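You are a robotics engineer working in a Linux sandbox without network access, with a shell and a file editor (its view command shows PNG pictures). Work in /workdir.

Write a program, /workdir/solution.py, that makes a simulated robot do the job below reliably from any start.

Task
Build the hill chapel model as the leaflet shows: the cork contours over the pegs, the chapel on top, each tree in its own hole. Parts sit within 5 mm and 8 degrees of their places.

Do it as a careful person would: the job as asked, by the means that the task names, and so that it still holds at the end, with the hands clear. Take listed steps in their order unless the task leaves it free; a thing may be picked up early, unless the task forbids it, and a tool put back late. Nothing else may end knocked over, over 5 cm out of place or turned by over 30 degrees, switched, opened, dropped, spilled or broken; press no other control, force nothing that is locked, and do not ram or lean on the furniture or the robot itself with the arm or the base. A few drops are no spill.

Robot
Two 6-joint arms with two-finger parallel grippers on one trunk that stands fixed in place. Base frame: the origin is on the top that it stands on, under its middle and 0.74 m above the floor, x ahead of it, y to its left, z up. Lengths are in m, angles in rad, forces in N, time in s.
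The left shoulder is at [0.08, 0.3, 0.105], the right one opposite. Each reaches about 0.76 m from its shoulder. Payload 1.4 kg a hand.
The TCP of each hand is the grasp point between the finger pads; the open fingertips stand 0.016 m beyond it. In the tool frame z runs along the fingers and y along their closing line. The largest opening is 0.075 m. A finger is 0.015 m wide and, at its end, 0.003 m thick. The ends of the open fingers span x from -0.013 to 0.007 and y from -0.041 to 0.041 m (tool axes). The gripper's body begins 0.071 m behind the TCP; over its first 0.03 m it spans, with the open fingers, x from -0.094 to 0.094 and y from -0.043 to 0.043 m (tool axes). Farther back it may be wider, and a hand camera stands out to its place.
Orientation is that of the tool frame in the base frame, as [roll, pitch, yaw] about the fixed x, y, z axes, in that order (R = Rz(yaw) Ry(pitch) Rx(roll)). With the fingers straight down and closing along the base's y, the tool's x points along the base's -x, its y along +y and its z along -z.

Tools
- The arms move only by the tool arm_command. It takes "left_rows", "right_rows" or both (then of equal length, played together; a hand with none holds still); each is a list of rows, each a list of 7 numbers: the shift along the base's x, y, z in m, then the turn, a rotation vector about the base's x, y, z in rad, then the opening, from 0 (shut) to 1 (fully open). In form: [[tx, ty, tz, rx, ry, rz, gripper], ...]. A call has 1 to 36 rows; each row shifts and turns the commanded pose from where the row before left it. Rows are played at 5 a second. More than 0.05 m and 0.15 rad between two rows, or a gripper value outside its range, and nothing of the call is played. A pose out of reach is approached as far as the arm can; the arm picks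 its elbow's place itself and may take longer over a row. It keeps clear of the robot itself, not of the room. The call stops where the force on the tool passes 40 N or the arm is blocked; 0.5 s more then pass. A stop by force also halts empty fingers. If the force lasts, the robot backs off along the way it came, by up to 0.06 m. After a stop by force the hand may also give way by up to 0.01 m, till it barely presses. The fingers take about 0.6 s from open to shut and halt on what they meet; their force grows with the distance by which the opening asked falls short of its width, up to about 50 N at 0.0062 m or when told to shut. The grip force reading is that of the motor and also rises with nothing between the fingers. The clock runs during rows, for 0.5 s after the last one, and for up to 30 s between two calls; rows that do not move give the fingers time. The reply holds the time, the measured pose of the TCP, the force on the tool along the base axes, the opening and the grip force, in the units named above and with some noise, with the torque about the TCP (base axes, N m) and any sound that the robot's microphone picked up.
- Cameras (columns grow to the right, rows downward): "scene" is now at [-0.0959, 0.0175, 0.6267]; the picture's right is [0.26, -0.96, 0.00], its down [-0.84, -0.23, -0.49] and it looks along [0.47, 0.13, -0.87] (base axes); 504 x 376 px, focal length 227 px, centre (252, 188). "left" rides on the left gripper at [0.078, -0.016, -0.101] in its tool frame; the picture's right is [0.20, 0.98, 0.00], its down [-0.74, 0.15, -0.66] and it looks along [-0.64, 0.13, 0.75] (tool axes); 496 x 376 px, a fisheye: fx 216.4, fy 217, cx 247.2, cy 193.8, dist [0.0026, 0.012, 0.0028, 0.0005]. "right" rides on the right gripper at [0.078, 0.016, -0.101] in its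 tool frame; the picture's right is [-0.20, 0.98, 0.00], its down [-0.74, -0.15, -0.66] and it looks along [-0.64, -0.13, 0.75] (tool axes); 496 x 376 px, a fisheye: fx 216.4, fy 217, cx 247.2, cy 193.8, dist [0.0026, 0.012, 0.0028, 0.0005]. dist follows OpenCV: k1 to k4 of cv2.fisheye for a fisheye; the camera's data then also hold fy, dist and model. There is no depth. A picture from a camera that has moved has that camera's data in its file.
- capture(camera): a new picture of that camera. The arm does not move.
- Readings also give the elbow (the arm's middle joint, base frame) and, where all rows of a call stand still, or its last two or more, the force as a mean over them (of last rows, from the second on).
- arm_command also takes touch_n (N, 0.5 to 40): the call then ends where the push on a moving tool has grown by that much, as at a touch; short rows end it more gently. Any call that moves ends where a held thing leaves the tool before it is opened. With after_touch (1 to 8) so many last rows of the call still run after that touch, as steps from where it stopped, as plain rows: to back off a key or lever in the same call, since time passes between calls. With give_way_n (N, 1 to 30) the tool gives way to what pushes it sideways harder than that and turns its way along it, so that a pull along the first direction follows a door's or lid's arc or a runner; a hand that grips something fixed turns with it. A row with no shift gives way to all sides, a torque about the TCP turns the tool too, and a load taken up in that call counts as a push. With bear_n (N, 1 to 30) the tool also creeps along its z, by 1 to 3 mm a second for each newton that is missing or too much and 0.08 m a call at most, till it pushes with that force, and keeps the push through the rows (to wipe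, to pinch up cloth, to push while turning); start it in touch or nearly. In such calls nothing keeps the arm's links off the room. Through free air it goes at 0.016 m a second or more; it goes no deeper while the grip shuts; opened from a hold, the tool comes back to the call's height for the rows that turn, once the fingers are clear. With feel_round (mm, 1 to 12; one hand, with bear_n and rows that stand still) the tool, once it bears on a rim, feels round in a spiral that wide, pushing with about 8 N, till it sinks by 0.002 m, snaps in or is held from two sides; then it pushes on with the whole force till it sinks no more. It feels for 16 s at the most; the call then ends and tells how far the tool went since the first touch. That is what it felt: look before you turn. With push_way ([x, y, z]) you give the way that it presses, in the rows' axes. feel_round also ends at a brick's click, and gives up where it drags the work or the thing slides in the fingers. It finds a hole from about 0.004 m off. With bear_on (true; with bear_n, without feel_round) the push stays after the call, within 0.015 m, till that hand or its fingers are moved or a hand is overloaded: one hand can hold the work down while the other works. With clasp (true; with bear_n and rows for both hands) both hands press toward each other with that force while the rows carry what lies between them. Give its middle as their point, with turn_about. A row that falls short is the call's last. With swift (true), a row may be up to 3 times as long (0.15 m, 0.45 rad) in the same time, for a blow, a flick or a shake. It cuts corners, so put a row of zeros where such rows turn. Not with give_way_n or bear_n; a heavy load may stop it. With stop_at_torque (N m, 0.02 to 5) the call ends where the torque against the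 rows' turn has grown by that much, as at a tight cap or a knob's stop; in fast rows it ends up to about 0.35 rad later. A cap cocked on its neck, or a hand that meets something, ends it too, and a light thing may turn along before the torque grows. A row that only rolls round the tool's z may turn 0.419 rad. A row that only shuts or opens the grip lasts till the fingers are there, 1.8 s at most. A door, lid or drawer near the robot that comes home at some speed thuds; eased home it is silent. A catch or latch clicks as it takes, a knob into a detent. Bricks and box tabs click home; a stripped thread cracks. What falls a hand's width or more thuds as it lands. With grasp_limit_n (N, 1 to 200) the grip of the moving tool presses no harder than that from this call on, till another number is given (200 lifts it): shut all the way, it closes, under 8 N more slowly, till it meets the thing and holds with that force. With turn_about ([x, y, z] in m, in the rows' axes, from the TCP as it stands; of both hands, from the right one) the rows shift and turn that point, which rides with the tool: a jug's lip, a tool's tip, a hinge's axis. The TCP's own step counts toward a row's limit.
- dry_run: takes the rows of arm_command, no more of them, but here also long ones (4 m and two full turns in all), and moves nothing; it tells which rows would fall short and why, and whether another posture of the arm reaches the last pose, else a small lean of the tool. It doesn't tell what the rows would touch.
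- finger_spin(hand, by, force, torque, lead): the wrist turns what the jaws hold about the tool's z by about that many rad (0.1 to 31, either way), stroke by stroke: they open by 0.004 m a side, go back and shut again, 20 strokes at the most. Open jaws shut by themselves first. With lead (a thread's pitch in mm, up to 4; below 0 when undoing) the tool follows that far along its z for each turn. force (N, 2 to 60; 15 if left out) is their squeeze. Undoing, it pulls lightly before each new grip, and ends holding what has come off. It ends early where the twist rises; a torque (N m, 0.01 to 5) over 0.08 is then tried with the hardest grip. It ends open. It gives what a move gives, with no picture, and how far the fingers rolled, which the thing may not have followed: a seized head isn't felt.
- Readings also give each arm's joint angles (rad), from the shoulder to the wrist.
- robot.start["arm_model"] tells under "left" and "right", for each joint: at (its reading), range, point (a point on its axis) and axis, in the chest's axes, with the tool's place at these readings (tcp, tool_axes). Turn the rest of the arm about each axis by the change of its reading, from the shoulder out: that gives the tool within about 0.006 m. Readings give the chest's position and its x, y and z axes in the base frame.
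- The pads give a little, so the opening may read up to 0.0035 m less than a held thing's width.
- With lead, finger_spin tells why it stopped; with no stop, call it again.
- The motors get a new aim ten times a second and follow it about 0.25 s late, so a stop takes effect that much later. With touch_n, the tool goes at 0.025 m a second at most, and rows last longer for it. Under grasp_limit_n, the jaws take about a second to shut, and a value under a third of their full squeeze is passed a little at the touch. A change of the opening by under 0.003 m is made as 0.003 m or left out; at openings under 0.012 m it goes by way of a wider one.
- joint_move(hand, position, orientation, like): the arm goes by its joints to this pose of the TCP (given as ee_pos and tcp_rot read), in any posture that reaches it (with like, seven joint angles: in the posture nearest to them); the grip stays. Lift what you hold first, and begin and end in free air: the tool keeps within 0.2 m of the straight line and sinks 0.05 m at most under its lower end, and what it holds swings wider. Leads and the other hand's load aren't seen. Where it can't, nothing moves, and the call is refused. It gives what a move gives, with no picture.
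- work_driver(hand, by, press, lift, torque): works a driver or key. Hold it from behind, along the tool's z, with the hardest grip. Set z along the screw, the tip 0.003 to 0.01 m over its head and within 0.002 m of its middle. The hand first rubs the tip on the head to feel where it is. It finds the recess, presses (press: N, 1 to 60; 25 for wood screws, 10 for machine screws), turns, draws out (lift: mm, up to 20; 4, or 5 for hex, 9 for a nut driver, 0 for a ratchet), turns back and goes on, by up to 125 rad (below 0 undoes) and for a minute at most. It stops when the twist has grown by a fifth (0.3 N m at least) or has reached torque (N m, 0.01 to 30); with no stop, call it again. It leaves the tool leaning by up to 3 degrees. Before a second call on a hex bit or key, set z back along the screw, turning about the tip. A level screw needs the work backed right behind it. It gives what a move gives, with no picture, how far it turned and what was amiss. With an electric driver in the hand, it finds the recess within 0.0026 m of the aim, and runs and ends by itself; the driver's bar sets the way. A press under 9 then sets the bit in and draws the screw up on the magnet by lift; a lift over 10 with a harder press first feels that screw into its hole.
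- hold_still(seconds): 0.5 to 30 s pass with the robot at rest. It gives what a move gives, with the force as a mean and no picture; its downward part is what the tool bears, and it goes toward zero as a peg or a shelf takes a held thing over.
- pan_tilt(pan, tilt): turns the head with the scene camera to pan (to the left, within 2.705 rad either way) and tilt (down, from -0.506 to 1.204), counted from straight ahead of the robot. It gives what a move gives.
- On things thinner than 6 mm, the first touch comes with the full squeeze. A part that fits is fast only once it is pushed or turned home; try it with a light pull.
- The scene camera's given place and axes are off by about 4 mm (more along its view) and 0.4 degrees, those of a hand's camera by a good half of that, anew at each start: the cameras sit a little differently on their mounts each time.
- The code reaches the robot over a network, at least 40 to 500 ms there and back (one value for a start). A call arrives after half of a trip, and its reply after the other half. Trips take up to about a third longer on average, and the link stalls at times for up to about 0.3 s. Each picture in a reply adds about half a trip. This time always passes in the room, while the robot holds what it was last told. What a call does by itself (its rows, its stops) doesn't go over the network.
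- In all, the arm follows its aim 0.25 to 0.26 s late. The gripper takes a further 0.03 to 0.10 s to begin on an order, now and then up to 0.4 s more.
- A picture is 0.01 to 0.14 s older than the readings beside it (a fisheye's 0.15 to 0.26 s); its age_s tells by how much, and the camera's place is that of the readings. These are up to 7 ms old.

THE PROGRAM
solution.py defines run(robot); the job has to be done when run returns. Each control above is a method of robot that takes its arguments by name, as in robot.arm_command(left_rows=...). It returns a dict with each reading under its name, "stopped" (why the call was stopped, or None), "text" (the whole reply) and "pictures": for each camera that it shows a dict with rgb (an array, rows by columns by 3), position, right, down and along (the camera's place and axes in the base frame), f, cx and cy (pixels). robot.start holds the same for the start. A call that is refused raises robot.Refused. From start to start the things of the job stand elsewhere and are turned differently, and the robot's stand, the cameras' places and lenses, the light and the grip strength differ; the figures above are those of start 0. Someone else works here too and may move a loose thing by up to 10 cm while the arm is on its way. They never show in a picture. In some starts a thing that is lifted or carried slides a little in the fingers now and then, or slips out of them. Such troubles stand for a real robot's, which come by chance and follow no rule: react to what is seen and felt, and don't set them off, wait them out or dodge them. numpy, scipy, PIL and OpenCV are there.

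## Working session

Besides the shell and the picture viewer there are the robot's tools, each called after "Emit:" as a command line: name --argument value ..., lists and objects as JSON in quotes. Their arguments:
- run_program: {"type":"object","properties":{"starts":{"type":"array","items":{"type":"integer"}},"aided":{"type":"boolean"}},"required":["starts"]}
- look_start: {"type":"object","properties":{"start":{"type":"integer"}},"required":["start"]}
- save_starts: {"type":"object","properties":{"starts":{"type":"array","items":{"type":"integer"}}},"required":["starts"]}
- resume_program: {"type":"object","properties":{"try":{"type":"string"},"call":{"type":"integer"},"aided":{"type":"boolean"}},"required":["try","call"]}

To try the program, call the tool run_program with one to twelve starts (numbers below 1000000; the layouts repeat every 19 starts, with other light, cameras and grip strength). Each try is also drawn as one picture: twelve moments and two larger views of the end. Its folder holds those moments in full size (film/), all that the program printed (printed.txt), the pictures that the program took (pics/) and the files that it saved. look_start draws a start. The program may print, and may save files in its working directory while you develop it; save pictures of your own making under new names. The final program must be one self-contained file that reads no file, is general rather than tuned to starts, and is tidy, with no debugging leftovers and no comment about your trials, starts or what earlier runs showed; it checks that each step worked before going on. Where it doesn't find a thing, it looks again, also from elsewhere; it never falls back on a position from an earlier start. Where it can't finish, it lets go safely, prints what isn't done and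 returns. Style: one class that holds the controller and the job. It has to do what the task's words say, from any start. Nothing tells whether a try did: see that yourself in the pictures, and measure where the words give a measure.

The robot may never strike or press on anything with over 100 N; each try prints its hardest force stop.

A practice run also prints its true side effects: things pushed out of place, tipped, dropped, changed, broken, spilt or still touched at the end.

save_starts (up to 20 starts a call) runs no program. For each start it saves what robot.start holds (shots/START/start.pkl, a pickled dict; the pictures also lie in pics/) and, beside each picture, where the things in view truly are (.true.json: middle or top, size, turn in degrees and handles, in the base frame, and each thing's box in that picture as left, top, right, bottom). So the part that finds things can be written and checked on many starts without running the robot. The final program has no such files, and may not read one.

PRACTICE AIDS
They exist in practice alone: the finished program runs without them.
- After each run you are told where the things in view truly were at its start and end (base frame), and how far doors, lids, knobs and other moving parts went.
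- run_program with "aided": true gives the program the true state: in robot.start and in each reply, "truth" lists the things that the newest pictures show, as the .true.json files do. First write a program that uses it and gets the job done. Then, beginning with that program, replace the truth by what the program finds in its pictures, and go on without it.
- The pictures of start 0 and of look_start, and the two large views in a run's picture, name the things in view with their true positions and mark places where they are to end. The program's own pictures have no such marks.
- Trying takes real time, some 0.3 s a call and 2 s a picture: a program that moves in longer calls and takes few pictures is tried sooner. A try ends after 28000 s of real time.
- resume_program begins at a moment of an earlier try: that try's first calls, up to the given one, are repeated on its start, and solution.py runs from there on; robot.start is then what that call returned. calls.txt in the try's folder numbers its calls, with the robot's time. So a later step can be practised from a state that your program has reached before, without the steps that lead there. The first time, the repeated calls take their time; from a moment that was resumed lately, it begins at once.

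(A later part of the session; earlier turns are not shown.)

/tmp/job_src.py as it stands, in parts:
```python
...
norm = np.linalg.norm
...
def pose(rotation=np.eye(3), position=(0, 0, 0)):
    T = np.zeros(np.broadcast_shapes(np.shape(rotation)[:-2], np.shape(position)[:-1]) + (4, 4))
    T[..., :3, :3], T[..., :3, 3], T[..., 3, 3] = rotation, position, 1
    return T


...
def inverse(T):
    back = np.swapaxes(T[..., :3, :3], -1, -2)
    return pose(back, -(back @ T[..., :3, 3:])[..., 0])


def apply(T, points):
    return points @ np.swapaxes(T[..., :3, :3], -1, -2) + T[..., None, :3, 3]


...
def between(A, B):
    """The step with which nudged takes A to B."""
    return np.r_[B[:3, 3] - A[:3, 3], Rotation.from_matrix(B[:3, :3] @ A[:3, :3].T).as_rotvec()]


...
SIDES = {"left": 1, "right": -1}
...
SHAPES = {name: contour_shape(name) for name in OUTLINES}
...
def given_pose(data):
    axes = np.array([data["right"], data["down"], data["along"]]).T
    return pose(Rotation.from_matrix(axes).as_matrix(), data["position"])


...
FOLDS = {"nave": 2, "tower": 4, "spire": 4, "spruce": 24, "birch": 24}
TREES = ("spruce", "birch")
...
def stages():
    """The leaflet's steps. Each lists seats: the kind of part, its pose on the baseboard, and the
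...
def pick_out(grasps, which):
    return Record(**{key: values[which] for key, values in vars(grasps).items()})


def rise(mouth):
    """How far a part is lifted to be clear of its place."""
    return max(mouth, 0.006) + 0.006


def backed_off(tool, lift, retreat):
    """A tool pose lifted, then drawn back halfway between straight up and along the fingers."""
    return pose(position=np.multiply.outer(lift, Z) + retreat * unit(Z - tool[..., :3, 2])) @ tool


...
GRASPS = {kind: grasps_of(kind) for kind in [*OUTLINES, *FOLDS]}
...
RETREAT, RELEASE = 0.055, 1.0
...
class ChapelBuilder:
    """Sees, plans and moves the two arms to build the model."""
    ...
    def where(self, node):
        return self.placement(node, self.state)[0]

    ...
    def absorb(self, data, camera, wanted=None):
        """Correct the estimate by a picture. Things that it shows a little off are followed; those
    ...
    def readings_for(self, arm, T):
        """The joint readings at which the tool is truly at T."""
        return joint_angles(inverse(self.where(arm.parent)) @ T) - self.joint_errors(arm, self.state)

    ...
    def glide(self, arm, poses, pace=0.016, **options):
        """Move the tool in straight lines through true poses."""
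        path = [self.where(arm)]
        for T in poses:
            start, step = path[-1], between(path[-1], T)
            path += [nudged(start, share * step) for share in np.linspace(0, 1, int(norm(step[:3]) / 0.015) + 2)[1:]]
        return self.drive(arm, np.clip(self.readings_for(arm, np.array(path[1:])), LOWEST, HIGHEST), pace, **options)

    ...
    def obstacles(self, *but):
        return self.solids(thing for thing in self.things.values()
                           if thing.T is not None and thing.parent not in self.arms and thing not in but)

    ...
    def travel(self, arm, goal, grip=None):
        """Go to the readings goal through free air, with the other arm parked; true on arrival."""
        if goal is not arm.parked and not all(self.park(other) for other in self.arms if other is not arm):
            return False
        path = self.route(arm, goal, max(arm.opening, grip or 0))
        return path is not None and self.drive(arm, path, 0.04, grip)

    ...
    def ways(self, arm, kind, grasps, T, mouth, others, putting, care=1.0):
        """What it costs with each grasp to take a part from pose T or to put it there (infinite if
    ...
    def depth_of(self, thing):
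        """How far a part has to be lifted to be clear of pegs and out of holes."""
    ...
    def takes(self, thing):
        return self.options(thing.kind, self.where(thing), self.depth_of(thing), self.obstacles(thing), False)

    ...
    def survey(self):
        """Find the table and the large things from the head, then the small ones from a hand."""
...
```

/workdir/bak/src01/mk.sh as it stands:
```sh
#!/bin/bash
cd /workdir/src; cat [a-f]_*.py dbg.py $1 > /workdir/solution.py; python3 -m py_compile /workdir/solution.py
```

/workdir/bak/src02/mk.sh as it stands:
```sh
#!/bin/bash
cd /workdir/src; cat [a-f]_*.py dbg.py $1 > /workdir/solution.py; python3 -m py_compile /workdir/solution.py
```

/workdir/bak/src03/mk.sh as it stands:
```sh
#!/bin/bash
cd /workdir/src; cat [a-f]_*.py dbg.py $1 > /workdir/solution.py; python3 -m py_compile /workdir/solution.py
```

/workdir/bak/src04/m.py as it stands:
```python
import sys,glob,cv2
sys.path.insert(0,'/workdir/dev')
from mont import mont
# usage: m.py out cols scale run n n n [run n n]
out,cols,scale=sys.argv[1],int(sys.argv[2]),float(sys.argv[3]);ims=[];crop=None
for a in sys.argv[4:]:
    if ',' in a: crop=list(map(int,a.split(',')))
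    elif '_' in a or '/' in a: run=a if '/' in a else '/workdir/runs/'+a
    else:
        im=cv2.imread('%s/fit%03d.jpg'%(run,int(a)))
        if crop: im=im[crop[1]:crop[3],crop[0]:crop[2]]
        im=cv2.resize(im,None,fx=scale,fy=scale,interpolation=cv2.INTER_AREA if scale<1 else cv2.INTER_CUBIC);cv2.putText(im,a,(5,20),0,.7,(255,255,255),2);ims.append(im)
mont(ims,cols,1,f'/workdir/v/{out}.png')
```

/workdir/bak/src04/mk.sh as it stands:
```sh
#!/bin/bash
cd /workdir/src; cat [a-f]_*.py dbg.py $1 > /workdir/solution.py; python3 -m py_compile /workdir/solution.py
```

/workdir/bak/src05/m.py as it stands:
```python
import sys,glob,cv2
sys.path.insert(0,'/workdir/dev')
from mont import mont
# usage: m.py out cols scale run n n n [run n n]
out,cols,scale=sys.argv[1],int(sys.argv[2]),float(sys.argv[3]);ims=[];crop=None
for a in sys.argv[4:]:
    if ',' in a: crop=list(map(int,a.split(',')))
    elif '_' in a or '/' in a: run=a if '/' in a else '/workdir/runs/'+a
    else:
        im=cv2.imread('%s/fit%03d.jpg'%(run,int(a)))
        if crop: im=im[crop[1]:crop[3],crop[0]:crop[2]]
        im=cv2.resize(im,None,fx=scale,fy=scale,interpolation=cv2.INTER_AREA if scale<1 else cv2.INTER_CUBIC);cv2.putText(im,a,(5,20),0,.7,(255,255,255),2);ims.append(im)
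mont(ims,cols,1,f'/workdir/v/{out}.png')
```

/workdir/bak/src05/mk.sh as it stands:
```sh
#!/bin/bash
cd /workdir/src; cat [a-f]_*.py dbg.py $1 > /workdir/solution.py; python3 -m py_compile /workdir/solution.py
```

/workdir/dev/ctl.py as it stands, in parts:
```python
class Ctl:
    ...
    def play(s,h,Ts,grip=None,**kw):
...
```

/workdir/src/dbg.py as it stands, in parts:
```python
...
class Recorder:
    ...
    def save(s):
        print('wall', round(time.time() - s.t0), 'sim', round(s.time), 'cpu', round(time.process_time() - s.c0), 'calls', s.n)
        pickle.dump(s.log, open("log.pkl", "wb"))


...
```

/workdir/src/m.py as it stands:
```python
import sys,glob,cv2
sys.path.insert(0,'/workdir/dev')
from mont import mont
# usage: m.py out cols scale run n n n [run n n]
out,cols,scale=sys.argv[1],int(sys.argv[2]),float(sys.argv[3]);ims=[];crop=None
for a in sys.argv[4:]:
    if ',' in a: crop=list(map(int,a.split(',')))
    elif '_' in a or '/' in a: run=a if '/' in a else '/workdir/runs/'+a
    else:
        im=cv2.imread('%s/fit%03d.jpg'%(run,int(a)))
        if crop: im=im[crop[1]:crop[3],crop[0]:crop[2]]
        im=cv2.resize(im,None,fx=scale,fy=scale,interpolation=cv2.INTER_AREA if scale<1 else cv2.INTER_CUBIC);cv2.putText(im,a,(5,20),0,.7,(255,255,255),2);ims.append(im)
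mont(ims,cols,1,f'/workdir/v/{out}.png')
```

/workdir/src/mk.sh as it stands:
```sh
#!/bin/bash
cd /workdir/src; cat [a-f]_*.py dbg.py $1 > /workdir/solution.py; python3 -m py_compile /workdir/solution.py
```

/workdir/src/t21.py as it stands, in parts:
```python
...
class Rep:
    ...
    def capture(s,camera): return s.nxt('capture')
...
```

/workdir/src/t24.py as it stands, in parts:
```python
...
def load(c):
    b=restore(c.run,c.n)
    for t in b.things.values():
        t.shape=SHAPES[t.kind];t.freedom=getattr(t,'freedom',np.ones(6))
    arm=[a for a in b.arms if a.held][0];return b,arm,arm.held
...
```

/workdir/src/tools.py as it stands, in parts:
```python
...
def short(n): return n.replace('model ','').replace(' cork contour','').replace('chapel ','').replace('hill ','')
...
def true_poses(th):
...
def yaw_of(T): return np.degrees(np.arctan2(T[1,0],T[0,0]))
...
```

```bash
cd /workdir/src; python3 ev.py 018 1200; ls /workdir/runs/018_start58 | head -30; ls /workdir/runs/018_start58 | grep -v -E '^(fit|state)'
```

```text
018_start58 [largest] 9:relay small 25:relay spire 48:drag 51:find 58:drag 61:find [medium] 107:relay medium 111:LOST medium 111:reach_in! 114:find [smallest] 156:relay smallest [birch 2] 419:let_go 419:let_go
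018_start59 [small] 75:relay small 79:LOST small 79:reach_in! 82:find 84:relay small [smallest] 126:upd(-10 -8 4 0 -2 -0) [birch 1] 512:let_go 513:let_go
018_start60 [small] 100:drag 103:find [smallest] 129:relay smallest 132:upd(14 -0 2 0 4 5) [birch 1] 575:let_go 576:let_go
018_start62 [large] 34:LOST large 34:reach_in! 37:find [small] 85:relay small [smallest] 129:upd(23 2 0 -1 4 2) [nave] 180:LOST nave [spire] 221:relay spire [birch 1] 537:let_go 538:let_go
018_start63 [small] 79:relay small [smallest] 119:relay smallest 122:upd(14 1 1 1 2 -1) [birch 1] 387:let_go 388:let_go
018_start65 [small] 77:relay small [smallest] 113:relay smallest [birch 1] 457:lower! 460:upd(-5 0 1 -0 -9 0) 478:let_go 479:let_go
018_start66 [largest] 16:SLIP 16:find [large] 53:SLIP 53:travel! 53:carry! 53:find [small] 108:drag 111:find [smallest] 137:relay smallest 140:upd(-10 11 1 1 -3 -2) [birch 1] 365:let_go 366:let_go
018_start68 [largest] 11:upd(-20 -7 -6 0 -2 -0) 13:LOST largest 13:reach_in! 16:find [large] 41:relay large [small] 108:drag 111:find [smallest] 144:LOST smallest 144:reach_in! 147:find [tower] 202:LOST tower 202:approach! 202:find [spruce 2] 382:LOST rack 382:approach! 382:find [birch 1] 470:let_go 471:let_go
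018_start69 [smallest] 106:relay smallest 109:upd(-10 8 0 2 -2 -2) [birch 1] 365:let_go 366:let_go
018_start70 [small] 81:drag 84:find [birch 1] 337:let_go 338:let_go
018_start71 [largest] 17:drag 20:find 28:drag 31:find 33:relay largest [small] 134:drag 137:find [smallest] 164:relay smallest [birch 2] 461:let_go 461:let_go
018_start75 [large] 32:relay large 35:upd(-2 -10 -4 -1 2 1) [smallest] 121:relay smallest [tower] 184:relay tower [birch 1] 380:let_go 381:let_go
calls.txt
film
film.png
fit003.jpg
fit005.jpg
fit007.jpg
fit009.jpg
fit011.jpg
fit013.jpg
fit018.jpg
fit020.jpg
fit027.jpg
fit029.jpg
fit035.jpg
fit037.jpg
fit044.jpg
fit046.jpg
fit052.jpg
fit053.jpg
fit055.jpg
fit057.jpg
fit062.jpg
fit063.jpg
fit065.jpg
fit067.jpg
fit072.jpg
fit074.jpg
fit076.jpg
fit079.jpg
fit083.jpg
calls.txt
film
film.png
log.pkl
log.txt
pics
printed.txt
solution.py
```

View /workdir/runs/018_start58/film.png

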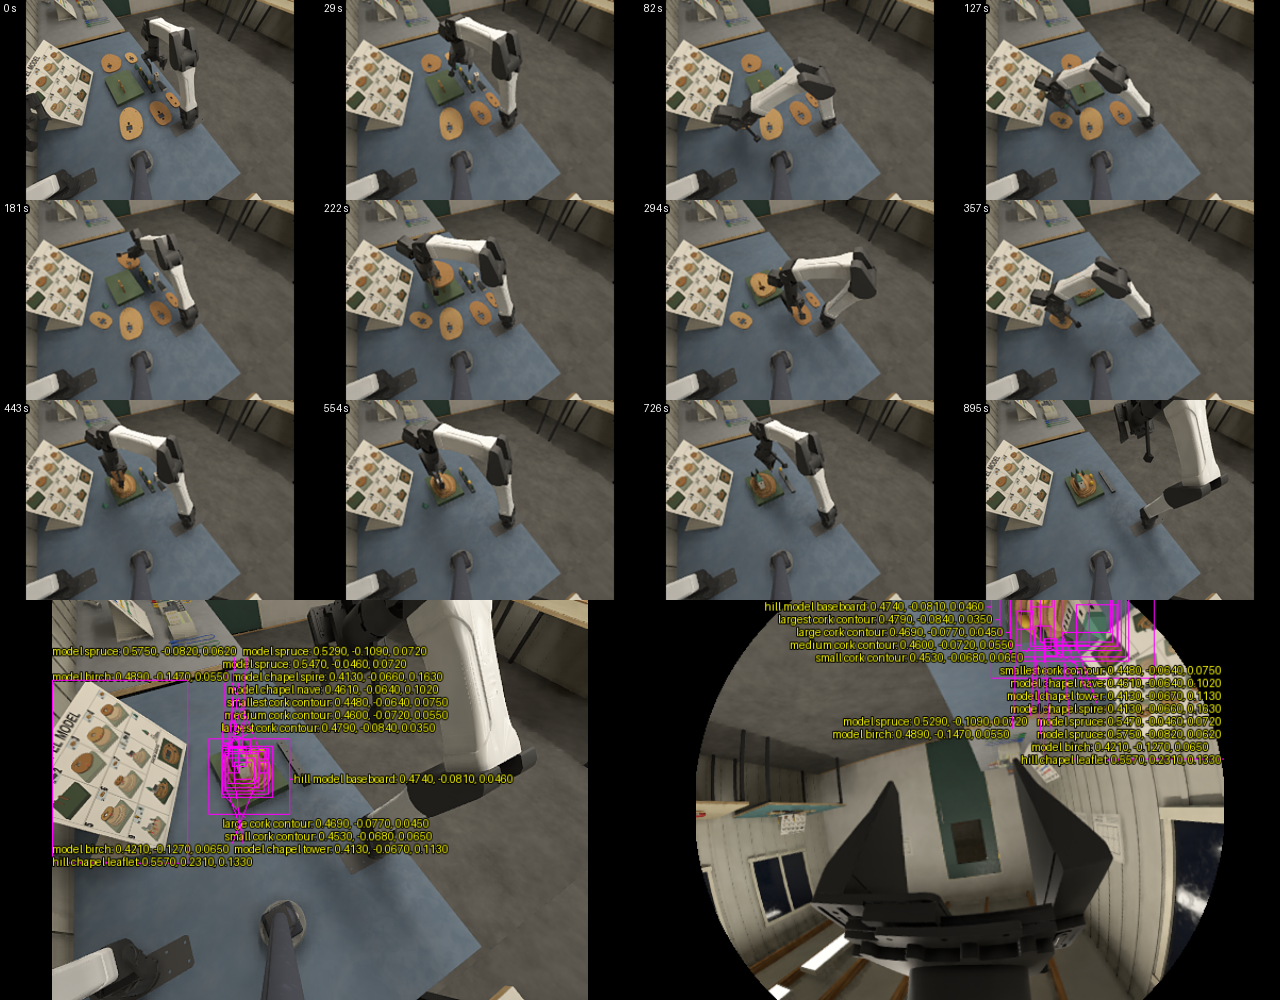

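```bash
cd /workdir/src; export OMP_NUM_THREADS=1; cat > t40.py <<'EOF'
# end poses against the seats (from the last truth of an aided run) and things that moved without the robot
from tools import *
for d in sorted(glob.glob(f'/workdir/runs/{sys.argv[1]}*')):
    L=pickle.load(open(d+'/log.pkl','rb'));last={}
    for n,(name,kw,r) in enumerate(L):
        t=r.get('truth') or []
        if t and sum('spruce' in x['name'] or 'birch' in x['name'] for x in t)==5 and len(t)>=14: last=t
    by={}
    for x in last: by.setdefault(short(x['name']),[]).append(x)
    B=true_poses(last)['baseboard'];worst=[]
    for st in stages():
        for s in st:
            G=B@s.T;m=apply(G,SHAPES[s.kind].middle[None])[0]
            x=min(by[s.kind],key=lambda x:norm(np.array(x['centre'])-m));f=360/FOLDS.get(s.kind,1)
            worst.append((norm(np.array(x['centre'])-m)*1e3,abs((x['yaw']-yaw_of(G)+f/2)%f-f/2)*(s.kind not in TREES),s.kind))
    print(os.path.basename(d),'pos %.1f %s'%max(worst)[::2],'yaw %.1f %s'%max(worst,key=lambda w:w[1])[1:])
print(last[0])
EOF
python3 t40.py 018; cd /workdir/runs; for a in "58 105 118" "59 75 86" "62 29 40" "68 8 19" "68 139 150" "68 199 206" "68 378 388"; do set -- $a; echo "== $1"; awk -v a=$2 -v b=$3 '$1>=a && $1<=b' 018_start$1/log.txt | cut -c1-190; done
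```

```text
018_start58 pos 3.4 spruce yaw 0.0 largest
018_start59 pos 1.4 small yaw 1.0 largest
018_start60 pos 1.5 spruce yaw 1.0 large
018_start62 pos 2.0 spruce yaw 0.0 largest
018_start63 pos 2.4 spruce yaw 0.0 tower
018_start65 pos 1.7 spruce yaw 1.0 largest
018_start66 pos 2.1 spruce yaw 1.0 largest
018_start68 pos 2.1 spruce yaw 0.0 largest
018_start69 pos 2.0 spruce yaw 2.0 spire
018_start70 pos 2.2 spruce yaw 0.0 largest
018_start71 pos 1.9 spruce yaw 1.0 tower
018_start75 pos 2.7 spruce yaw 0.0 largest
{'name': 'hill model baseboard', 'centre': [0.403, 0.266, 0.046], 'size': [0.25, 0.176, 0.092], 'yaw': 54.0, 'tilt': 0, 'foot_top_z': [0.0, 0.092]}
== 58
106   285     glide 2.9 -1.5 -1.2 -0.1 -0.4 -0.2 F [-4. -2. -3.] open 66.6
107   285     look 0.91 large 147/168 | upd 3.5 -0.1 8.4 0.1 0.3 0.0 | off -0.3 0.1 1.3 -0.0 0.3 -0.1
107   285 mount medium medium at (0.000, 0.000)
107   285   plan medium right at [-1.8 28.7 18. ] z [ 0.  0. -1.] hard 1.0 spot [221.9 -69.3]
107   285   approach right medium
108   294     travel right True [ 41.4 -13.9 126.2  67.9   0.5  37.6] err [-5.9  1.6 -5.1 -1.8 -2.8 -8.2]
109   294     look 0.94 medium 238/248 | upd 0.8 -0.9 -0.7 0.0 0.1 0.1
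109   294   reach_in right medium
110   297     glide 1.0 0.7 1.0 0.2 -0.6 -0.2 F [ 0. -1.  2.] open 41.8
111   297     look 0.96 LOST medium | upd 0.4 -0.1 -0.7 -0.1 0.0 -0.1
111   297   reach_in -> False
113   302   glide -0.4 -0.4 0.7 0.0 -0.1 0.3 F [-0. -1. -2.] open 41.8
114   302   look 0.93 | upd 1.1 -1.0 -0.5 0.1 0.2 -0.2
114   302   find medium
115   302     look 0.89 largest 19/46 | upd 0.0 -0.0 0.0 0.0 -0.0 -0.0
116   302     look 0.93 | upd 0.1 -0.1 0.0 0.0 0.0 0.0
116   302     search medium 235.3 -136.7 0.0 0.0 0.0 -0.3  [1 1 0 0 0 1] 4s
116   302   plan medium right at [-4.3 28.7 19. ] z [ 0.4  0.  -0.9] hard 1.0 spot None
116   302   approach right medium
117   312     travel right True [ 55.1 -12.2 124.8  53.1 -19.6  50.5] err [-0.2  1.   1.7 -0.3  1.4 -0.4]
118   312     look 0.94 medium 274/280 | upd -0.2 -0.2 -0.2 -0.0 -0.0 -0.0
118   312   reach_in right medium
== 59
 75   136     look 0.77 large 30/111 medium 107/150 | upd 0.0 0.2 -0.1 -0.0 -0.4 -0.1 | off -0.2 0.0 -0.1 -0.2 -0.3 0.1
 75   136 mount small small at (0.000, 0.000)
 75   136   plan small left at [-33.6   5.8  18.5] z [-0.  -0.6 -0.8] hard 1.7 spot [523.1 459.5]
 75   136   approach left small
 76   143     travel left True [-1.2 56.9 35.  52.6 -7.2 11.8] err [  0.6   2.6 -18.9  -5.5   1.9   5.3]
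 77   143     look 0.98 small 289/293 | upd 0.4 0.2 0.7 -0.0 0.1 -0.0
 77   143   reach_in left small
 78   145     glide -3.5 2.6 -6.1 0.1 1.0 0.1 F [-2. -0.  0.] open 56.2
 79   145     look 0.98 LOST small | upd -0.0 -1.1 0.4 0.1 0.1 0.1
 79   145   reach_in -> False
 81   149   glide -0.4 -2.3 -0.3 0.1 -0.0 -0.1 F [ 0. -1. -3.] open 56.2
 82   149   look 0.97 | upd -0.9 0.4 0.0 -0.1 -0.1 -0.0
 82   149   find small
 83   149     look 0.93 | upd 0.1 -0.0 0.0 0.0 0.0 0.0
 84   149     look 0.98 | upd 0.1 -0.1 0.1 -0.0 0.0 -0.0
 84   149     search small 718.4 366.0 0.0 0.0 0.0 76.2  [1 1 0 0 0 1] 3s
 84   149   plan small left at [-33.6   6.4  16.9] z [-0.  -0.8 -0.6] hard 2.1 spot [563.5 464.2]
 84   149   approach left small
 85   158     travel left True [  6.1  52.5  50.7  26.8 -15.4  15.2] err [  0.7 -11.7  36.1 -21.8   4.8  -0.3]
 86   158     look 0.99 small 266/268 | upd -0.4 -1.0 0.1 0.1 0.1 0.1
 86   158   reach_in left small
== 62
 29    65     glide 1.2 1.3 1.7 -0.0 -0.7 0.3 F [-5.  3. -4.] open 44.5
 30    65     look 0.88 largest 205/225 | upd 2.2 0.3 4.1 0.4 -0.1 0.1 | off -0.3 -0.3 0.2 -0.2 -0.2 0.0
 30    65 mount large large at (0.000, 0.000)
 30    65   plan large left at [-38.8   1.5  18.8] z [-0.  -0.2 -1. ] hard 1.0 spot None
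 30    65   approach left large
 31    73     travel left True [-80.2 -12.3 124.4  63.8   3.3 -35.1] err [ 1.5  4.8 -5.6 -3.5  4.5 -5.3]
 32    73     look 0.87 large 338/366 spruce 2 11/22 tower 12/22 | upd -3.0 0.8 -1.0 -0.2 -0.3 0.2
 32    73   reach_in left large
 33    75     glide 1.7 -1.8 1.5 -0.5 -0.3 -0.2 F [-0. -0.  2.] open 66.5
 34    75     look 0.84 spruce 1 9/20 LOST large | upd -0.4 0.1 -0.5 -0.1 -0.0 0.1
 34    75   reach_in -> False
 36    79   glide -0.1 -0.9 -0.8 -0.2 -0.1 -0.0 F [ 0. -0. -3.] open 66.5
 37    79   look 0.86 spruce 2 12/21 | upd -0.2 -0.2 -0.6 0.0 -0.1 0.0
 37    79   find large
 38    79     look 0.89 | upd 0.1 -0.0 0.0 0.0 -0.0 -0.0
 39    79     look 0.85 spruce 2 11/21 | upd 0.1 0.1 -0.1 -0.0 0.0 -0.0
 39    79     search large 153.4 135.3 0.0 0.0 0.0 41.2  [1 1 0 0 0 1] 4s
 39    79   plan large left at [ -3.4 -45.2  19.1] z [ 0.3  0.  -0.9] hard 1.1 spot None
 39    79   approach left large
 40    93     travel left True [ -62.6   -3.3  116.8   76.    17.4 -106.7] err [-2.2  0.1 -1.8  3.  12.8 -3.7]
== 68
  8    26   travel left True [-12.   28.1  59.9  80.6 -13.7  31.2] err [-1.4 -0.7 10.8 -5.3  8.4 -2.1]
  9    26   look 0.96
  9    26   search tower 596.6 259.3 0.0 0.0 0.0 40.9  [1 1 0 0 0 1] 2s
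  9    26   search spire 586.9 188.2 0.0 0.0 0.0 69.4  [1 1 0 0 0 1] 2s
  9    26   search nave 476.6 48.7 0.0 0.0 0.0 67.5  [1 1 0 0 0 1] 3s
  9    26 survey -> None
  9    26 mount largest largest at (0.000, 0.000)
  9    26   plan largest left at [-4.3 33.9 19. ] z [ 0.4  0.  -0.9] hard 0.7 spot None
  9    26   approach left largest
 10    38     travel left True [ 27.7  38.3  65.   57.5   3.  -14.2] err [-2.9 -7.4 37.6 -9.9 -0.3  2.7]
 11    38     look 0.97 largest 303/312 | upd -20.5 -7.3 -5.5 0.2 -1.9 -0.1
 11    38   reach_in left largest
 12    41     glide 1.6 0.8 4.5 0.0 -0.4 -0.2 F [-5. -2. -1.] open 51.9
 13    41     look 0.52 small 18/59 LOST largest | upd -2.1 -1.0 -0.6 0.2 -0.3 -0.0
 13    41   reach_in -> False
 15    45   glide 1.0 2.0 -1.4 0.1 -0.3 -0.1 F [-1.  0. -2.] open 51.9
 16    45   look 0.99 | upd 4.3 0.6 4.4 -0.3 0.7 0.1
 16    45   find largest
 17    45     look 0.92 | upd 0.4 -0.4 0.3 0.0 0.0 0.0
 18    45     look 0.99 | upd -0.1 0.0 0.1 -0.0 -0.0 -0.0
 18    45     search largest 518.8 511.3 0.0 0.0 0.0 39.3  [1 1 0 0 0 1] 4s
 18    45   plan largest left at [-5.8 33.9 18.5] z [ 0.6  0.  -0.8] hard 0.9 spot None
 18    45   approach left largest
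 19    54     travel left True [ 25.8  29.2  81.7  39.4   6.1 -14.2] err [ 2.4 -9.3  8.4 -5.7 -5.8  3.9]
== 68
139   250     look 0.88 small 124/131 | upd 5.9 1.1 6.9 0.2 0.1 -0.0 | off -0.8 -0.2 0.9 -0.2 -0.1 -0.1
139   250 mount smallest smallest at (0.000, 0.000)
139   250   plan smallest right at [-7.5 -0.3 17.6] z [ 0.7  0.  -0.7] hard 1.1 spot None
139   250   approach right smallest
140   256     travel left True [ -0.4 -17.2  64.2  85.9   0.    0. ] err [-10.1   8.3   0.7  -9.4   6.2 -11.9]
141   260     travel right True [ 30.7  -4.5 128.8  12.7  12.4 -10.5] err [-7.5 -2.3 -3.4 -1.5 -0.9  6.5]
142   260     look 0.90 smallest 170/170 | upd -4.9 -0.7 0.9 0.4 -0.6 -0.6
142   260   reach_in right smallest
143   262     glide -0.0 -0.3 0.2 0.0 0.1 0.0 F [ 0. -1.  2.] open 69.5
144   262     look 0.82 LOST smallest | upd 0.2 0.5 0.1 -0.1 0.1 -0.0
144   262   reach_in -> False
146   266   glide 0.4 2.0 -0.2 0.1 -0.2 0.0 F [-3. -1. -2.] open 69.5
147   266   look 0.89 | upd -0.5 -0.7 -0.1 0.1 -0.1 0.1
147   266   find smallest
148   266     look 0.88 | upd -0.0 0.0 -0.0 -0.0 -0.0 -0.0
149   266     look 0.89 | upd 0.2 -0.0 0.1 0.0 0.0 0.0
149   266     search smallest 372.9 -7.7 0.0 0.0 0.0 42.1  [1 1 0 0 0 1] 3s
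149   266   plan smallest right at [-6.4 -0.3 16.9] z [ 0.8  0.  -0.6] hard 1.6 spot None
149   266   approach right smallest
150   273     travel right True [ 42.2  -1.4 129.3   1.9   0.8   1. ] err [-3.8 -2.1 10.2 -7.8  4.9  1.3]
== 68
199   345     look 0.88 nave 116/135 | upd 3.6 -0.6 3.0 0.0 0.0 0.1 | off 0.1 -0.0 0.4 0.1 0.1 -0.3
199   345 mount tower tower at (-0.022, 0.000)
199   345   plan tower left at [-6.2  0.  49.4] z [ 0.6  0.  -0.8] hard 2.2 spot None
199   345   approach left tower
200   354     travel right True [  0.5 -17.2  64.2  85.9   0.    0. ] err [  5.1  11.  -18.8  -2.5  -7.8   0.2]
201   358     travel left True [-10.1  56.2  28.3  77.   24.8 -49.6] err [  3.3 -22.   18.1 -20.6  -5.3   6. ]
202   358     look 0.29 baseboard 9/79 largest 7/66 rack 1/16 birch 2 3/48 spire 0/49 LOST tower | upd 0.6 1.7 0.3 -0.2 0.1 0.1
202   358   approach -> None
202   358   find tower
203   358     look 0.89 | upd 0.0 0.0 -0.0 0.0 0.0 0.0
204   358     look 0.93 | upd -5.0 -2.2 -4.5 0.6 -0.6 -0.3
204   358     search tower 601.6 257.8 0.0 0.0 0.0 41.8  [1 1 0 0 0 1] 3s
204   358   plan tower left at [-6.7  0.  48.8] z [ 0.6  0.  -0.8] hard 2.8 spot None
204   358   approach left tower
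205   367     travel left True [ -9.   37.7  63.2  48.   17.7 -27.9] err [ 1.4 -1.  26.9  1.6  4.7 -4. ]
206   367     look 0.95 tower 114/118 | upd 3.1 3.5 -1.2 0.1 0.1 0.2
206   367   reach_in left tower
== 68
379   628     glide 0.8 -0.6 -0.5 0.0 0.1 -0.1 F [-0. -1. -3.] open 28.6
380   628     look 0.82 small 31/59 smallest 12/66 spruce 1 42/42 | upd 0.4 0.2 4.5 2.1 -0.8 -0.5 | off -0.0 0.3 0.8 -2.2 -0.6 0.0
380   628 mount spruce 2 spruce at (0.088, -0.050)
380   628   plan spruce 2 left at [-5.4  0.  38.9] z [ 0.4  0.  -0.9] hard 0.5 spot None
380   628   approach left spruce 2
381   637     travel left True [-17.7  26.4  76.   57.3  -1.2  -5.8] err [ 0.9  1.2 30.5 -5.  -0.2  4.3]
382   637     look 0.04 baseboard 2/65 largest 0/93 small 0/16 smallest 0/35 spruce 3 5/54 birch 2 2/56 LOST rack | upd -6.1 -0.2 -0.8 0.0 -0.7 0.0
382   637   approach -> None
382   637   find rack
383   637     look 0.80 | upd -0.0 -0.0 0.0 0.0 -0.0 -0.0
384   637     look 0.90 | upd 5.3 0.9 2.7 -0.1 0.7 -0.1
384   637     search rack 486.1 154.0 0.0 0.0 0.0 44.8  [1 1 0 0 0 1] 2s
384   637   plan spruce 2 left at [-5.4  0.  38.9] z [ 0.4  0.  -0.9] hard 0.5 spot None
384   637   approach left spruce 2
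385   644     travel left True [-17.7  26.2  76.1  57.2  -1.   -6. ] err [ 2.7  0.2  7.6 -3.6 -2.7  3. ]
386   644     look 0.90 spruce 2 47/47 | upd 0.1 0.9 3.0 0.1 1.7 -0.1
386   644   reach_in left spruce 2
387   646     glide -0.1 -0.1 2.0 -0.2 -0.2 0.0 F [0. 0. 1.] open 35.4
388   646     look 0.88 spruce 2 56/59 | upd 0.2 0.0 -0.6 -0.1 -0.9 0.0
388   646     settle 0.7 -0.3 1.6 -0.0 0.7 0.0 => 0.7 -0.3 1.6 -0.0 0.7 0.0 n 0 F 0
```

```bash
cd /workdir/src; export OMP_NUM_THREADS=1; cat > t41.py <<'EOF'
# trees at the end: offset in the board's frame, tilt, foot height
from tools import *
for d in sorted(glob.glob(f'/workdir/runs/{sys.argv[1]}*')):
    L=pickle.load(open(d+'/log.pkl','rb'));last={}
    for n,(name,kw,r) in enumerate(L):
        t=r.get('truth') or []
        if t and sum('spruce' in x['name'] or 'birch' in x['name'] for x in t)==5 and len(t)>=14: last=t
    by={}
    for x in last: by.setdefault(short(x['name']),[]).append(x)
    B=true_poses(last)['baseboard'];out=[]
    for s in stages()[-1]:
        G=B@s.T;m=apply(G,SHAPES[s.kind].middle[None])[0]
        x=min(by[s.kind],key=lambda x:norm(np.array(x['centre'])-m))
        out.append('%5.1f %5.1f %4.1f t%d f%.0f'%(*(B[:3,:3].T@(np.array(x['centre'])-m)*1e3),x['tilt'],(x['foot_top_z'][0]-G[2,3])*1e3))
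    print(os.path.basename(d)[-7:],' | '.join(out),'| others tilt',max(x['tilt'] for x in last if short(x['name']) not in TREES and 'leaflet' not in x['name']))
EOF
python3 t41.py 018; python3 m.py c36 2 1 018_start68 202 206 382 386
```

```text
start58  -0.4   0.3 -0.4 t0 f0 |   0.7   0.8  0.4 t0 f0 |   0.1   0.3 -0.4 t0 f0 |   3.2   1.2 -0.4 t4 f-1 |   0.8   0.0  0.5 t0 f0 | others tilt 0
start59   1.0   0.1 -0.4 t5 f-1 |   1.0   0.1  0.4 t0 f0 |  -1.0   0.0 -0.4 t0 f0 |   0.1   0.1 -0.4 t0 f0 |   0.2  -0.8  0.5 t0 f0 | others tilt 0
start60  -0.3  -0.5 -0.4 t0 f0 |   0.5  -0.5  0.4 t0 f0 |   1.1  -0.4 -0.4 t5 f-1 |   1.0  -1.1 -0.4 t5 f-1 |   0.3  -0.7  0.5 t0 f0 | others tilt 0
start62   1.0  -1.2 -0.4 t5 f-1 |   0.0  -0.0  0.4 t0 f0 |   0.0   0.8 -0.4 t0 f0 |  -1.0  -1.7 -0.4 t4 f-1 |  -0.4   0.2  0.5 t0 f0 | others tilt 0
start63   1.7  -1.6 -0.4 t5 f-1 |   0.5  -0.4  0.4 t0 f0 |   0.7   0.7 -0.4 t3 f-1 |   0.4  -0.4 -0.4 t0 f0 |  -0.0  -0.6  0.5 t0 f0 | others tilt 0
start65   1.5  -0.0 -0.4 t5 f-1 |   0.3   0.5  0.4 t0 f0 |  -0.8   0.3 -0.4 t0 f0 |   1.5  -0.8 -0.4 t5 f-1 |   0.2  -0.7  0.5 t0 f0 | others tilt 0
start66   1.9   0.6 -0.4 t5 f-1 |   0.8   0.8  0.4 t0 f0 |   0.2   1.1 -0.4 t0 f0 |   1.5  -1.4 -0.4 t5 f-1 |   0.9  -0.4  0.5 t0 f0 | others tilt 0
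start68   1.4  -0.4 -0.4 t5 f-1 |   1.6   1.0  0.4 t0 f0 |   2.0  -0.6 -0.4 t5 f-1 |   0.8   0.8 -0.4 t0 f0 |   0.3   0.3  0.5 t0 f0 | others tilt 0
start69   0.5  -1.6 -0.4 t4 f-1 |  -0.5  -0.4  0.4 t0 f0 |  -0.3   0.5 -0.4 t0 f0 |  -0.8  -1.8 -0.4 t4 f-1 |  -0.0   0.4  0.5 t0 f0 | others tilt 0
start70   1.8  -1.0 -0.4 t5 f-1 |   0.3  -0.2  0.4 t0 f0 |   1.3   1.6 -0.4 t5 f-1 |   1.4  -1.6 -0.4 t5 f-1 |   1.2  -0.3  0.5 t0 f0 | others tilt 0
start71   1.8   0.6 -0.4 t5 f-1 |   0.2   0.5  0.4 t0 f0 |  -0.6   0.2 -0.4 t0 f0 |  -0.3   0.0 -0.4 t0 f0 |  -0.9   0.2  0.5 t0 f0 | others tilt 0
start75   0.1  -0.1 -0.4 t0 f0 |  -0.0  -0.1  0.4 t0 f0 |   1.5   2.2 -0.4 t4 f-1 |   0.2  -1.8 -0.4 t4 f-1 |   0.6   0.4  0.5 t0 f0 | others tilt 0
```

View /workdir/v/c36.png

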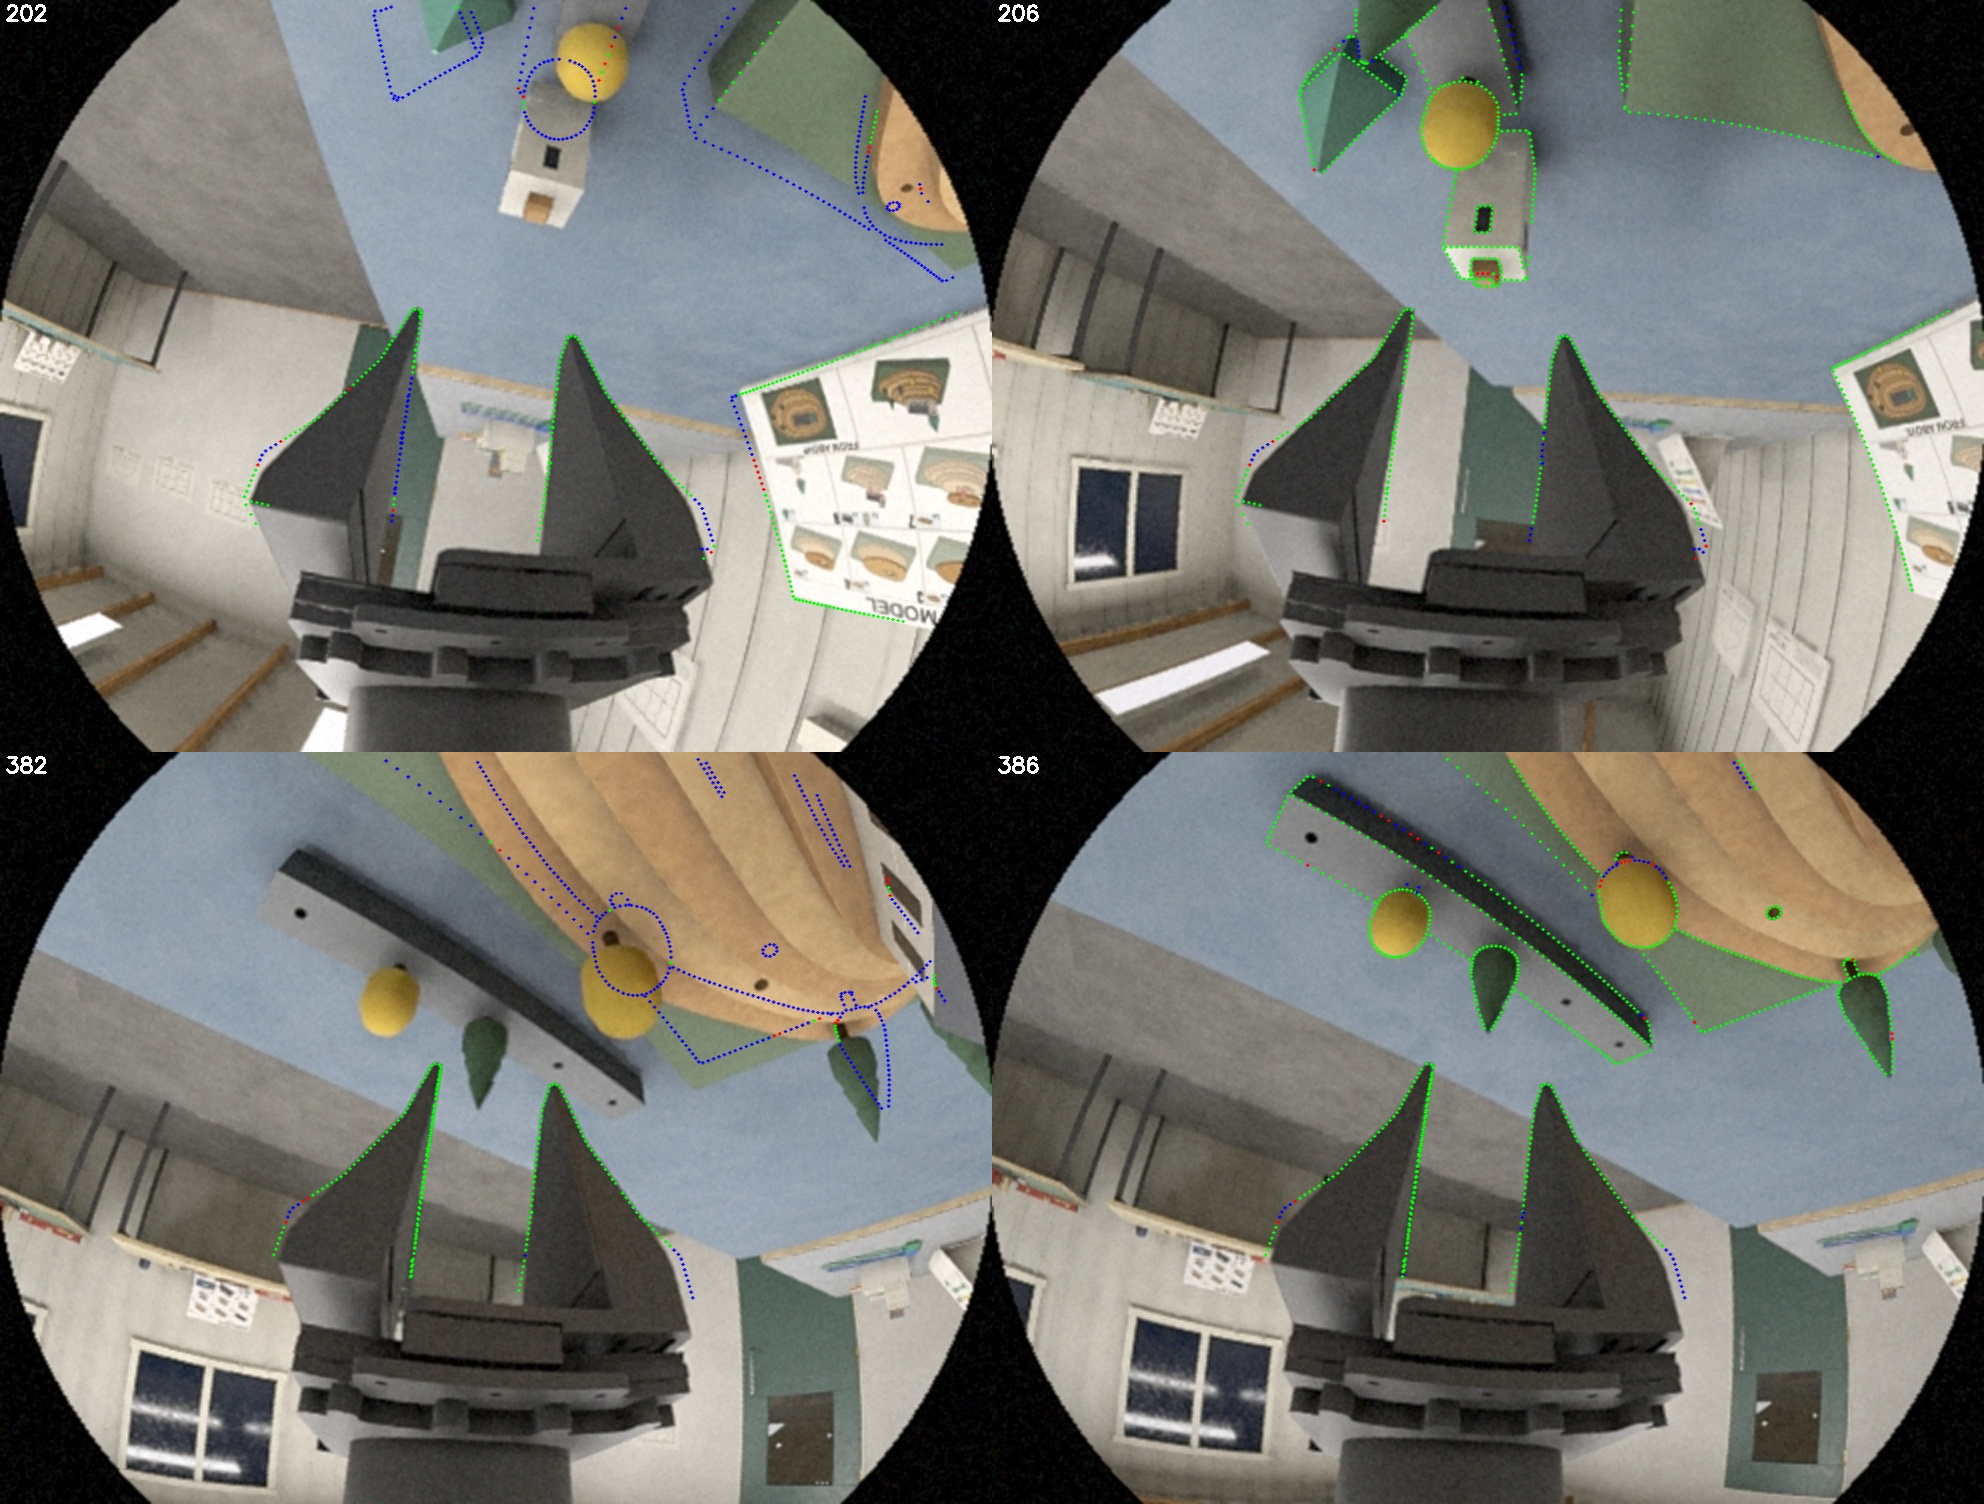

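```bash
cd /workdir/src; export OMP_NUM_THREADS=1; cat > t42.py <<'EOF'
from tools import *
for d in sorted(glob.glob(f'/workdir/runs/{sys.argv[1]}*')):
    L=pickle.load(open(d+'/log.pkl','rb'));C={};out=[];ages=[]
    for arm in SIDES:
        s=L[0][2];tool=pose(Rotation.from_euler("xyz",s[arm+"_tcp_rot"]).as_matrix(),s[arm+"_ee_pos"]);C[arm]=inverse(tool)@given_pose(s['pictures'][arm])
    for n,(name,kw,r) in enumerate(L):
        if name=='capture' and kw['camera']!='scene' and L[n-1][0]=='arm_command':
            a=kw['camera'];p=r['pictures'][a];s=L[n-1][2]
            tool=pose(Rotation.from_euler("xyz",s[a+"_tcp_rot"]).as_matrix(),s[a+"_ee_pos"])
            e=between(tool,given_pose(p)@inverse(C[a]));out.append((norm(e[:3])*1e3,n));ages.append(p.get('age_s'))
    o=np.array(out);print(os.path.basename(d),'age',np.percentile(ages,[0,50,100]),'moved',np.percentile(o[:,0],[50,75,90,97]).round(2),[(round(a,1),n) for a,n in sorted(out)[-5:]])
    if d.endswith('68'): print(L[381][2]['text'],L[381][1]['left_rows'][-4:],L[382][2],sep='\n')
EOF
python3 t42.py 018 | cut -c1-1500
```

```text
018_start58 age [0.185 0.201 0.218] moved [0.7  0.87 1.19 1.39] [(np.float64(1.4), 271), (np.float64(1.4), 290), (np.float64(1.4), 177), (np.float64(1.5), 276), (np.float64(1.5), 306)]
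018_start59 age [0.159 0.231 0.251] moved [0.56 0.68 0.81 1.04] [(np.float64(1.0), 317), (np.float64(1.1), 201), (np.float64(1.1), 156), (np.float64(1.2), 163), (np.float64(1.7), 138)]
018_start60 age [0.161 0.178 0.213] moved [0.35 0.63 0.93 1.19] [(np.float64(1.3), 550), (np.float64(1.4), 225), (np.float64(1.4), 132), (np.float64(1.8), 107), (np.float64(1.8), 143)]
018_start62 age [0.168 0.183 0.243] moved [0.59 0.82 1.09 1.36] [(np.float64(1.4), 199), (np.float64(1.4), 165), (np.float64(1.4), 169), (np.float64(1.4), 152), (np.float64(1.8), 289)]
018_start63 age [0.213 0.234 0.252] moved [0.42 0.56 0.69 1.32] [(np.float64(1.3), 193), (np.float64(1.3), 202), (np.float64(1.5), 205), (np.float64(1.5), 214), (np.float64(1.7), 200)]
018_start65 age [0.154 0.235 0.251] moved [0.36 0.48 0.73 0.93] [(np.float64(0.9), 116), (np.float64(1.1), 194), (np.float64(1.1), 154), (np.float64(1.2), 191), (np.float64(1.3), 291)]
018_start66 age [0.156 0.176 0.254] moved [0.66 0.87 1.02 1.13] [(np.float64(1.1), 125), (np.float64(1.1), 190), (np.float64(1.1), 42), (np.float64(1.2), 137), (np.float64(1.2), 325)]
018_start68 age [0.168  0.1875 0.242 ] moved [0.64 0.8  0.88 1.09] [(np.float64(1.1), 104), (np.float64(1.1), 393), (np.float64(1.3), 430), (np.float64(3.8), 11), (np.float64(5.2), 382)]
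time: 637.4
left_ee_pos: [0.4635, 0.1637, 0.098]
left_tcp_rot: [-3.088, 0.325, 2.937]
left_contact_force: [4.1, -0.2, 0.4]
left_wrist_torque: [0.0, 0.09, -0.02]
left_opening: 0.0354
left_grasp_force: 0.2
left_joint angles: [0.307, 0.463, 0.0, 1.358, 0.995, 1.55, 0.098]
left_elbow: [0.1911, 0.2579, 0.341]
right_ee_pos: [0.2874, -0.2988, 0.3752]
right_tcp_rot: [-3.137, 0.831, -3.133]
right_contact_force: [-0.1, 0.5, -0.3]
right_wrist_torque: [0.02, 0.06, 0.05]
right_opening: 0.0429
right_grasp_force: 0.1
right_joint angles: [0.009, -0.295, 0.0, 1.108, 1.499, 1.576, 0.0]
right_elbow: [0.0031, -0.2999, 0.3581]
left joints allow a turn about the tool's z of: [2.269, -1.92]
chest position: [-0.0002, -0.0001, 0.105]
chest axes: [[1.0, 0.0, 0.0], [0.0, 1.0, 0.0], [0.0, 0.0, 1.0]]
head pan, tilt: [0.185, 0.932]
[[-0.002372507276063973, 0.000759794131173247, -0.032395713904393, 0.012313131527385153, 0.03844856513269436, -5.173049511766665e-17, 0.4800000000000001], [-0.007341201376832918, 0.0023510156441468866, -0.033896511856022354, 0.012313131527385158, 0.03844856513269447, -1.1563446628765632e-17, 0.4800000000000001], [-0.012467357291320702, 0.003992664215091868, -0.034661388944814825, 0.012313131527385092, 0.03844856513269414, 2.3018443582232174e-17, 0.4800000000000001], [0.0, 0.0, 0.0, 0.0, 0.0, 0.0, 0.4800000000000001]]
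{'stopped': None, 'text': 'taken', 'taken': '', 'truth': [{'name': 'hill model baseboard', 'centre': [0.371, 0.241, 0.046], 'size': [0.25, 0.176, 0.092], 'yaw': 41.0, 'tilt': 0, 'foot_top_z': [0.0, 0.092]}, {'name': 'largest cork contour', 'centre': [0.376, 0.242, 0.035], 'size': [0.221, 0.148, 0.01], 'yaw': 41.0, 'tilt': 0, 'foot_top_z': [0.03, 0.04]}, {'name': 'large cork contour', 'centre': [0.364, 0.241, 0.045], 'size': [0.193, 0.124, 0.01], 'yaw': 41.0, 'tilt': 0, 'foot_top_z': [0.04, 0.05]}, {'name': 'medium cork contour', 'centre': [0.354, 0.239, 0.055], 'size': [0.165, 0.1, 0.01], 'yaw': 41.0, 'tilt': 0, 'foot_top_z': [0.05, 0.06]}, {'name': 'small cork contour', 'centre': [0.346, 0.238, 0.065], 'size': [0.14, 0.078, 0.01], 'yaw': 41.0, 'tilt': 0, 'foot_top_z': [0.06, 0.07]}, {'name': 'smallest cork contour', 'centre': [0.34, 0.238, 0.075], 'size': [0.12, 0.054, 0.01], 'yaw': 41.0, 'tilt': 0, 'foot_top_z': [0.07, 0.08]}, {'name': 'model chapel nave', 'centre': [0.35, 0.247, 0.102], 'size': [0.065, 0.034, 0.044], 'yaw': 41.0, 'tilt': 0, 'foot_top_z': [0.08, 0.124]}, {'name': 'model chapel tower', 'centre': [0.314, 0.215, 0.113], 'size': [0.028, 0.028, 0.066], 'yaw': 41.0, 'tilt': 0, 'foot_top_z': [0.08, 0.146]}, {'name': 'model chapel spire', 'centre': [0.314, 0.215, 0.163], 'size': [0.028, 0.028, 0.05], 'yaw': 41.0, 'tilt': 0, 'foot_top_z': [0.138, 0.188]}, {'name': 'model spruce', 'centre': [0.408, 0.315, 0.072], 'size': [0.02, 0.02, 0.064], 'yaw': 73.0, 'tilt': 4, '
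018_start69 age [0.168 0.185 0.202] moved [0.44 0.58 0.7  0.84] [(np.float64(0.8), 145), (np.float64(0.9), 217), (np.float64(0.9), 231), (np.float64(0.9), 149), (np.float64(0.9), 200)]
018_start70 age [0.18   0.1965 0.213 ] moved [0.36 0.47 0.54 0.73] [(np.float64(0.7), 303), (np.float64(0.8), 77), (np.float64(0.8), 202), (np.float64(0.9), 245), (np.float64(1.8), 138)]
018_start71 age [0.161 0.18  0.228] moved [0.73 0.98 1.21 1.33] [(np.float64(1.3), 184), (np.float64(1.3), 44), (np.float64(1.4), 122), (np.float64(1.4), 435), (np.float64(1.4), 437)]
018_start75 age [0.188 0.207 0.228] moved [0.57 0.78 0.94 1.06] [(np.float64(1.1), 83), (np.float64(1.1), 213), (np.float64(1.1), 196), (np.float64(1.1), 186), (np.float64(1.8), 194)]
```

```bash
cd /workdir/src; cat > x6.py <<'EOF'


def run(robot):
    R = Recorder(robot)
    b = ChapelBuilder(R)
    b.survey()
    out = {}

    def twice(arm, tag):
        a = R.capture(camera=arm.name)["pictures"][arm.name]
        R.hold_still(seconds=0.6)
        c = R.capture(camera=arm.name)["pictures"][arm.name]
        g = [cv2.cvtColor(np.asarray(p["rgb"]), cv2.COLOR_RGB2GRAY) for p in (a, c)]
        mask = np.zeros_like(g[0]); mask[5:130, 100:400] = 255
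        p0 = cv2.goodFeaturesToTrack(g[0], 60, 0.05, 5, mask=mask)
        p1, ok, _ = cv2.calcOpticalFlowPyrLK(g[0], g[1], p0, None)
        flow = np.median((p1 - p0)[ok[:, 0] > 0, 0], 0)
        e = between(given_pose(a), given_pose(c))
        out.setdefault(tag, []).append("%.1f/%.1f" % (norm(flow), norm(e[:3]) * 1e3))
        b.absorb(c, arm.camera)

    try:
        for name in ["largest", "tower", "large", "spruce 2", "small", "nave", "medium", "birch 1", "spire", "smallest"]:
            thing = b.things[name]
            costs = b.takes(thing)
            if np.isinf(costs.min()):
                continue
            number, g = np.unravel_index(costs.argmin(), costs.shape)
            arm, grasp = b.arms[number], pick_out(GRASPS[thing.kind], [g])
            cost, turn = b.ways(arm, thing.kind, grasp, b.where(thing), b.depth_of(thing), b.obstacles(thing), False, 0.3)
            tool, lift = b.where(thing) @ turn[0] @ grasp.T[0], rise(b.depth_of(thing))
            if not b.travel(arm, b.readings_for(arm, backed_off(tool, lift, RETREAT)), grasp.width[0] + 2 * grasp.play[0]):
                continue
            twice(arm, "travel")
            tool = b.where(thing) @ turn[0] @ grasp.T[0]
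            b.glide(arm, [backed_off(tool, lift + 0.004, 0)])
            twice(arm, "glide")
            b.glide(arm, [backed_off(tool, lift, RETREAT)])
    except Exception:
        print(traceback.format_exc()[-600:])
    for k, v in out.items():
        print(k, " ".join(v))
    R.save()
EOF
./mk.sh x6.py
```

```text
(no output)
```

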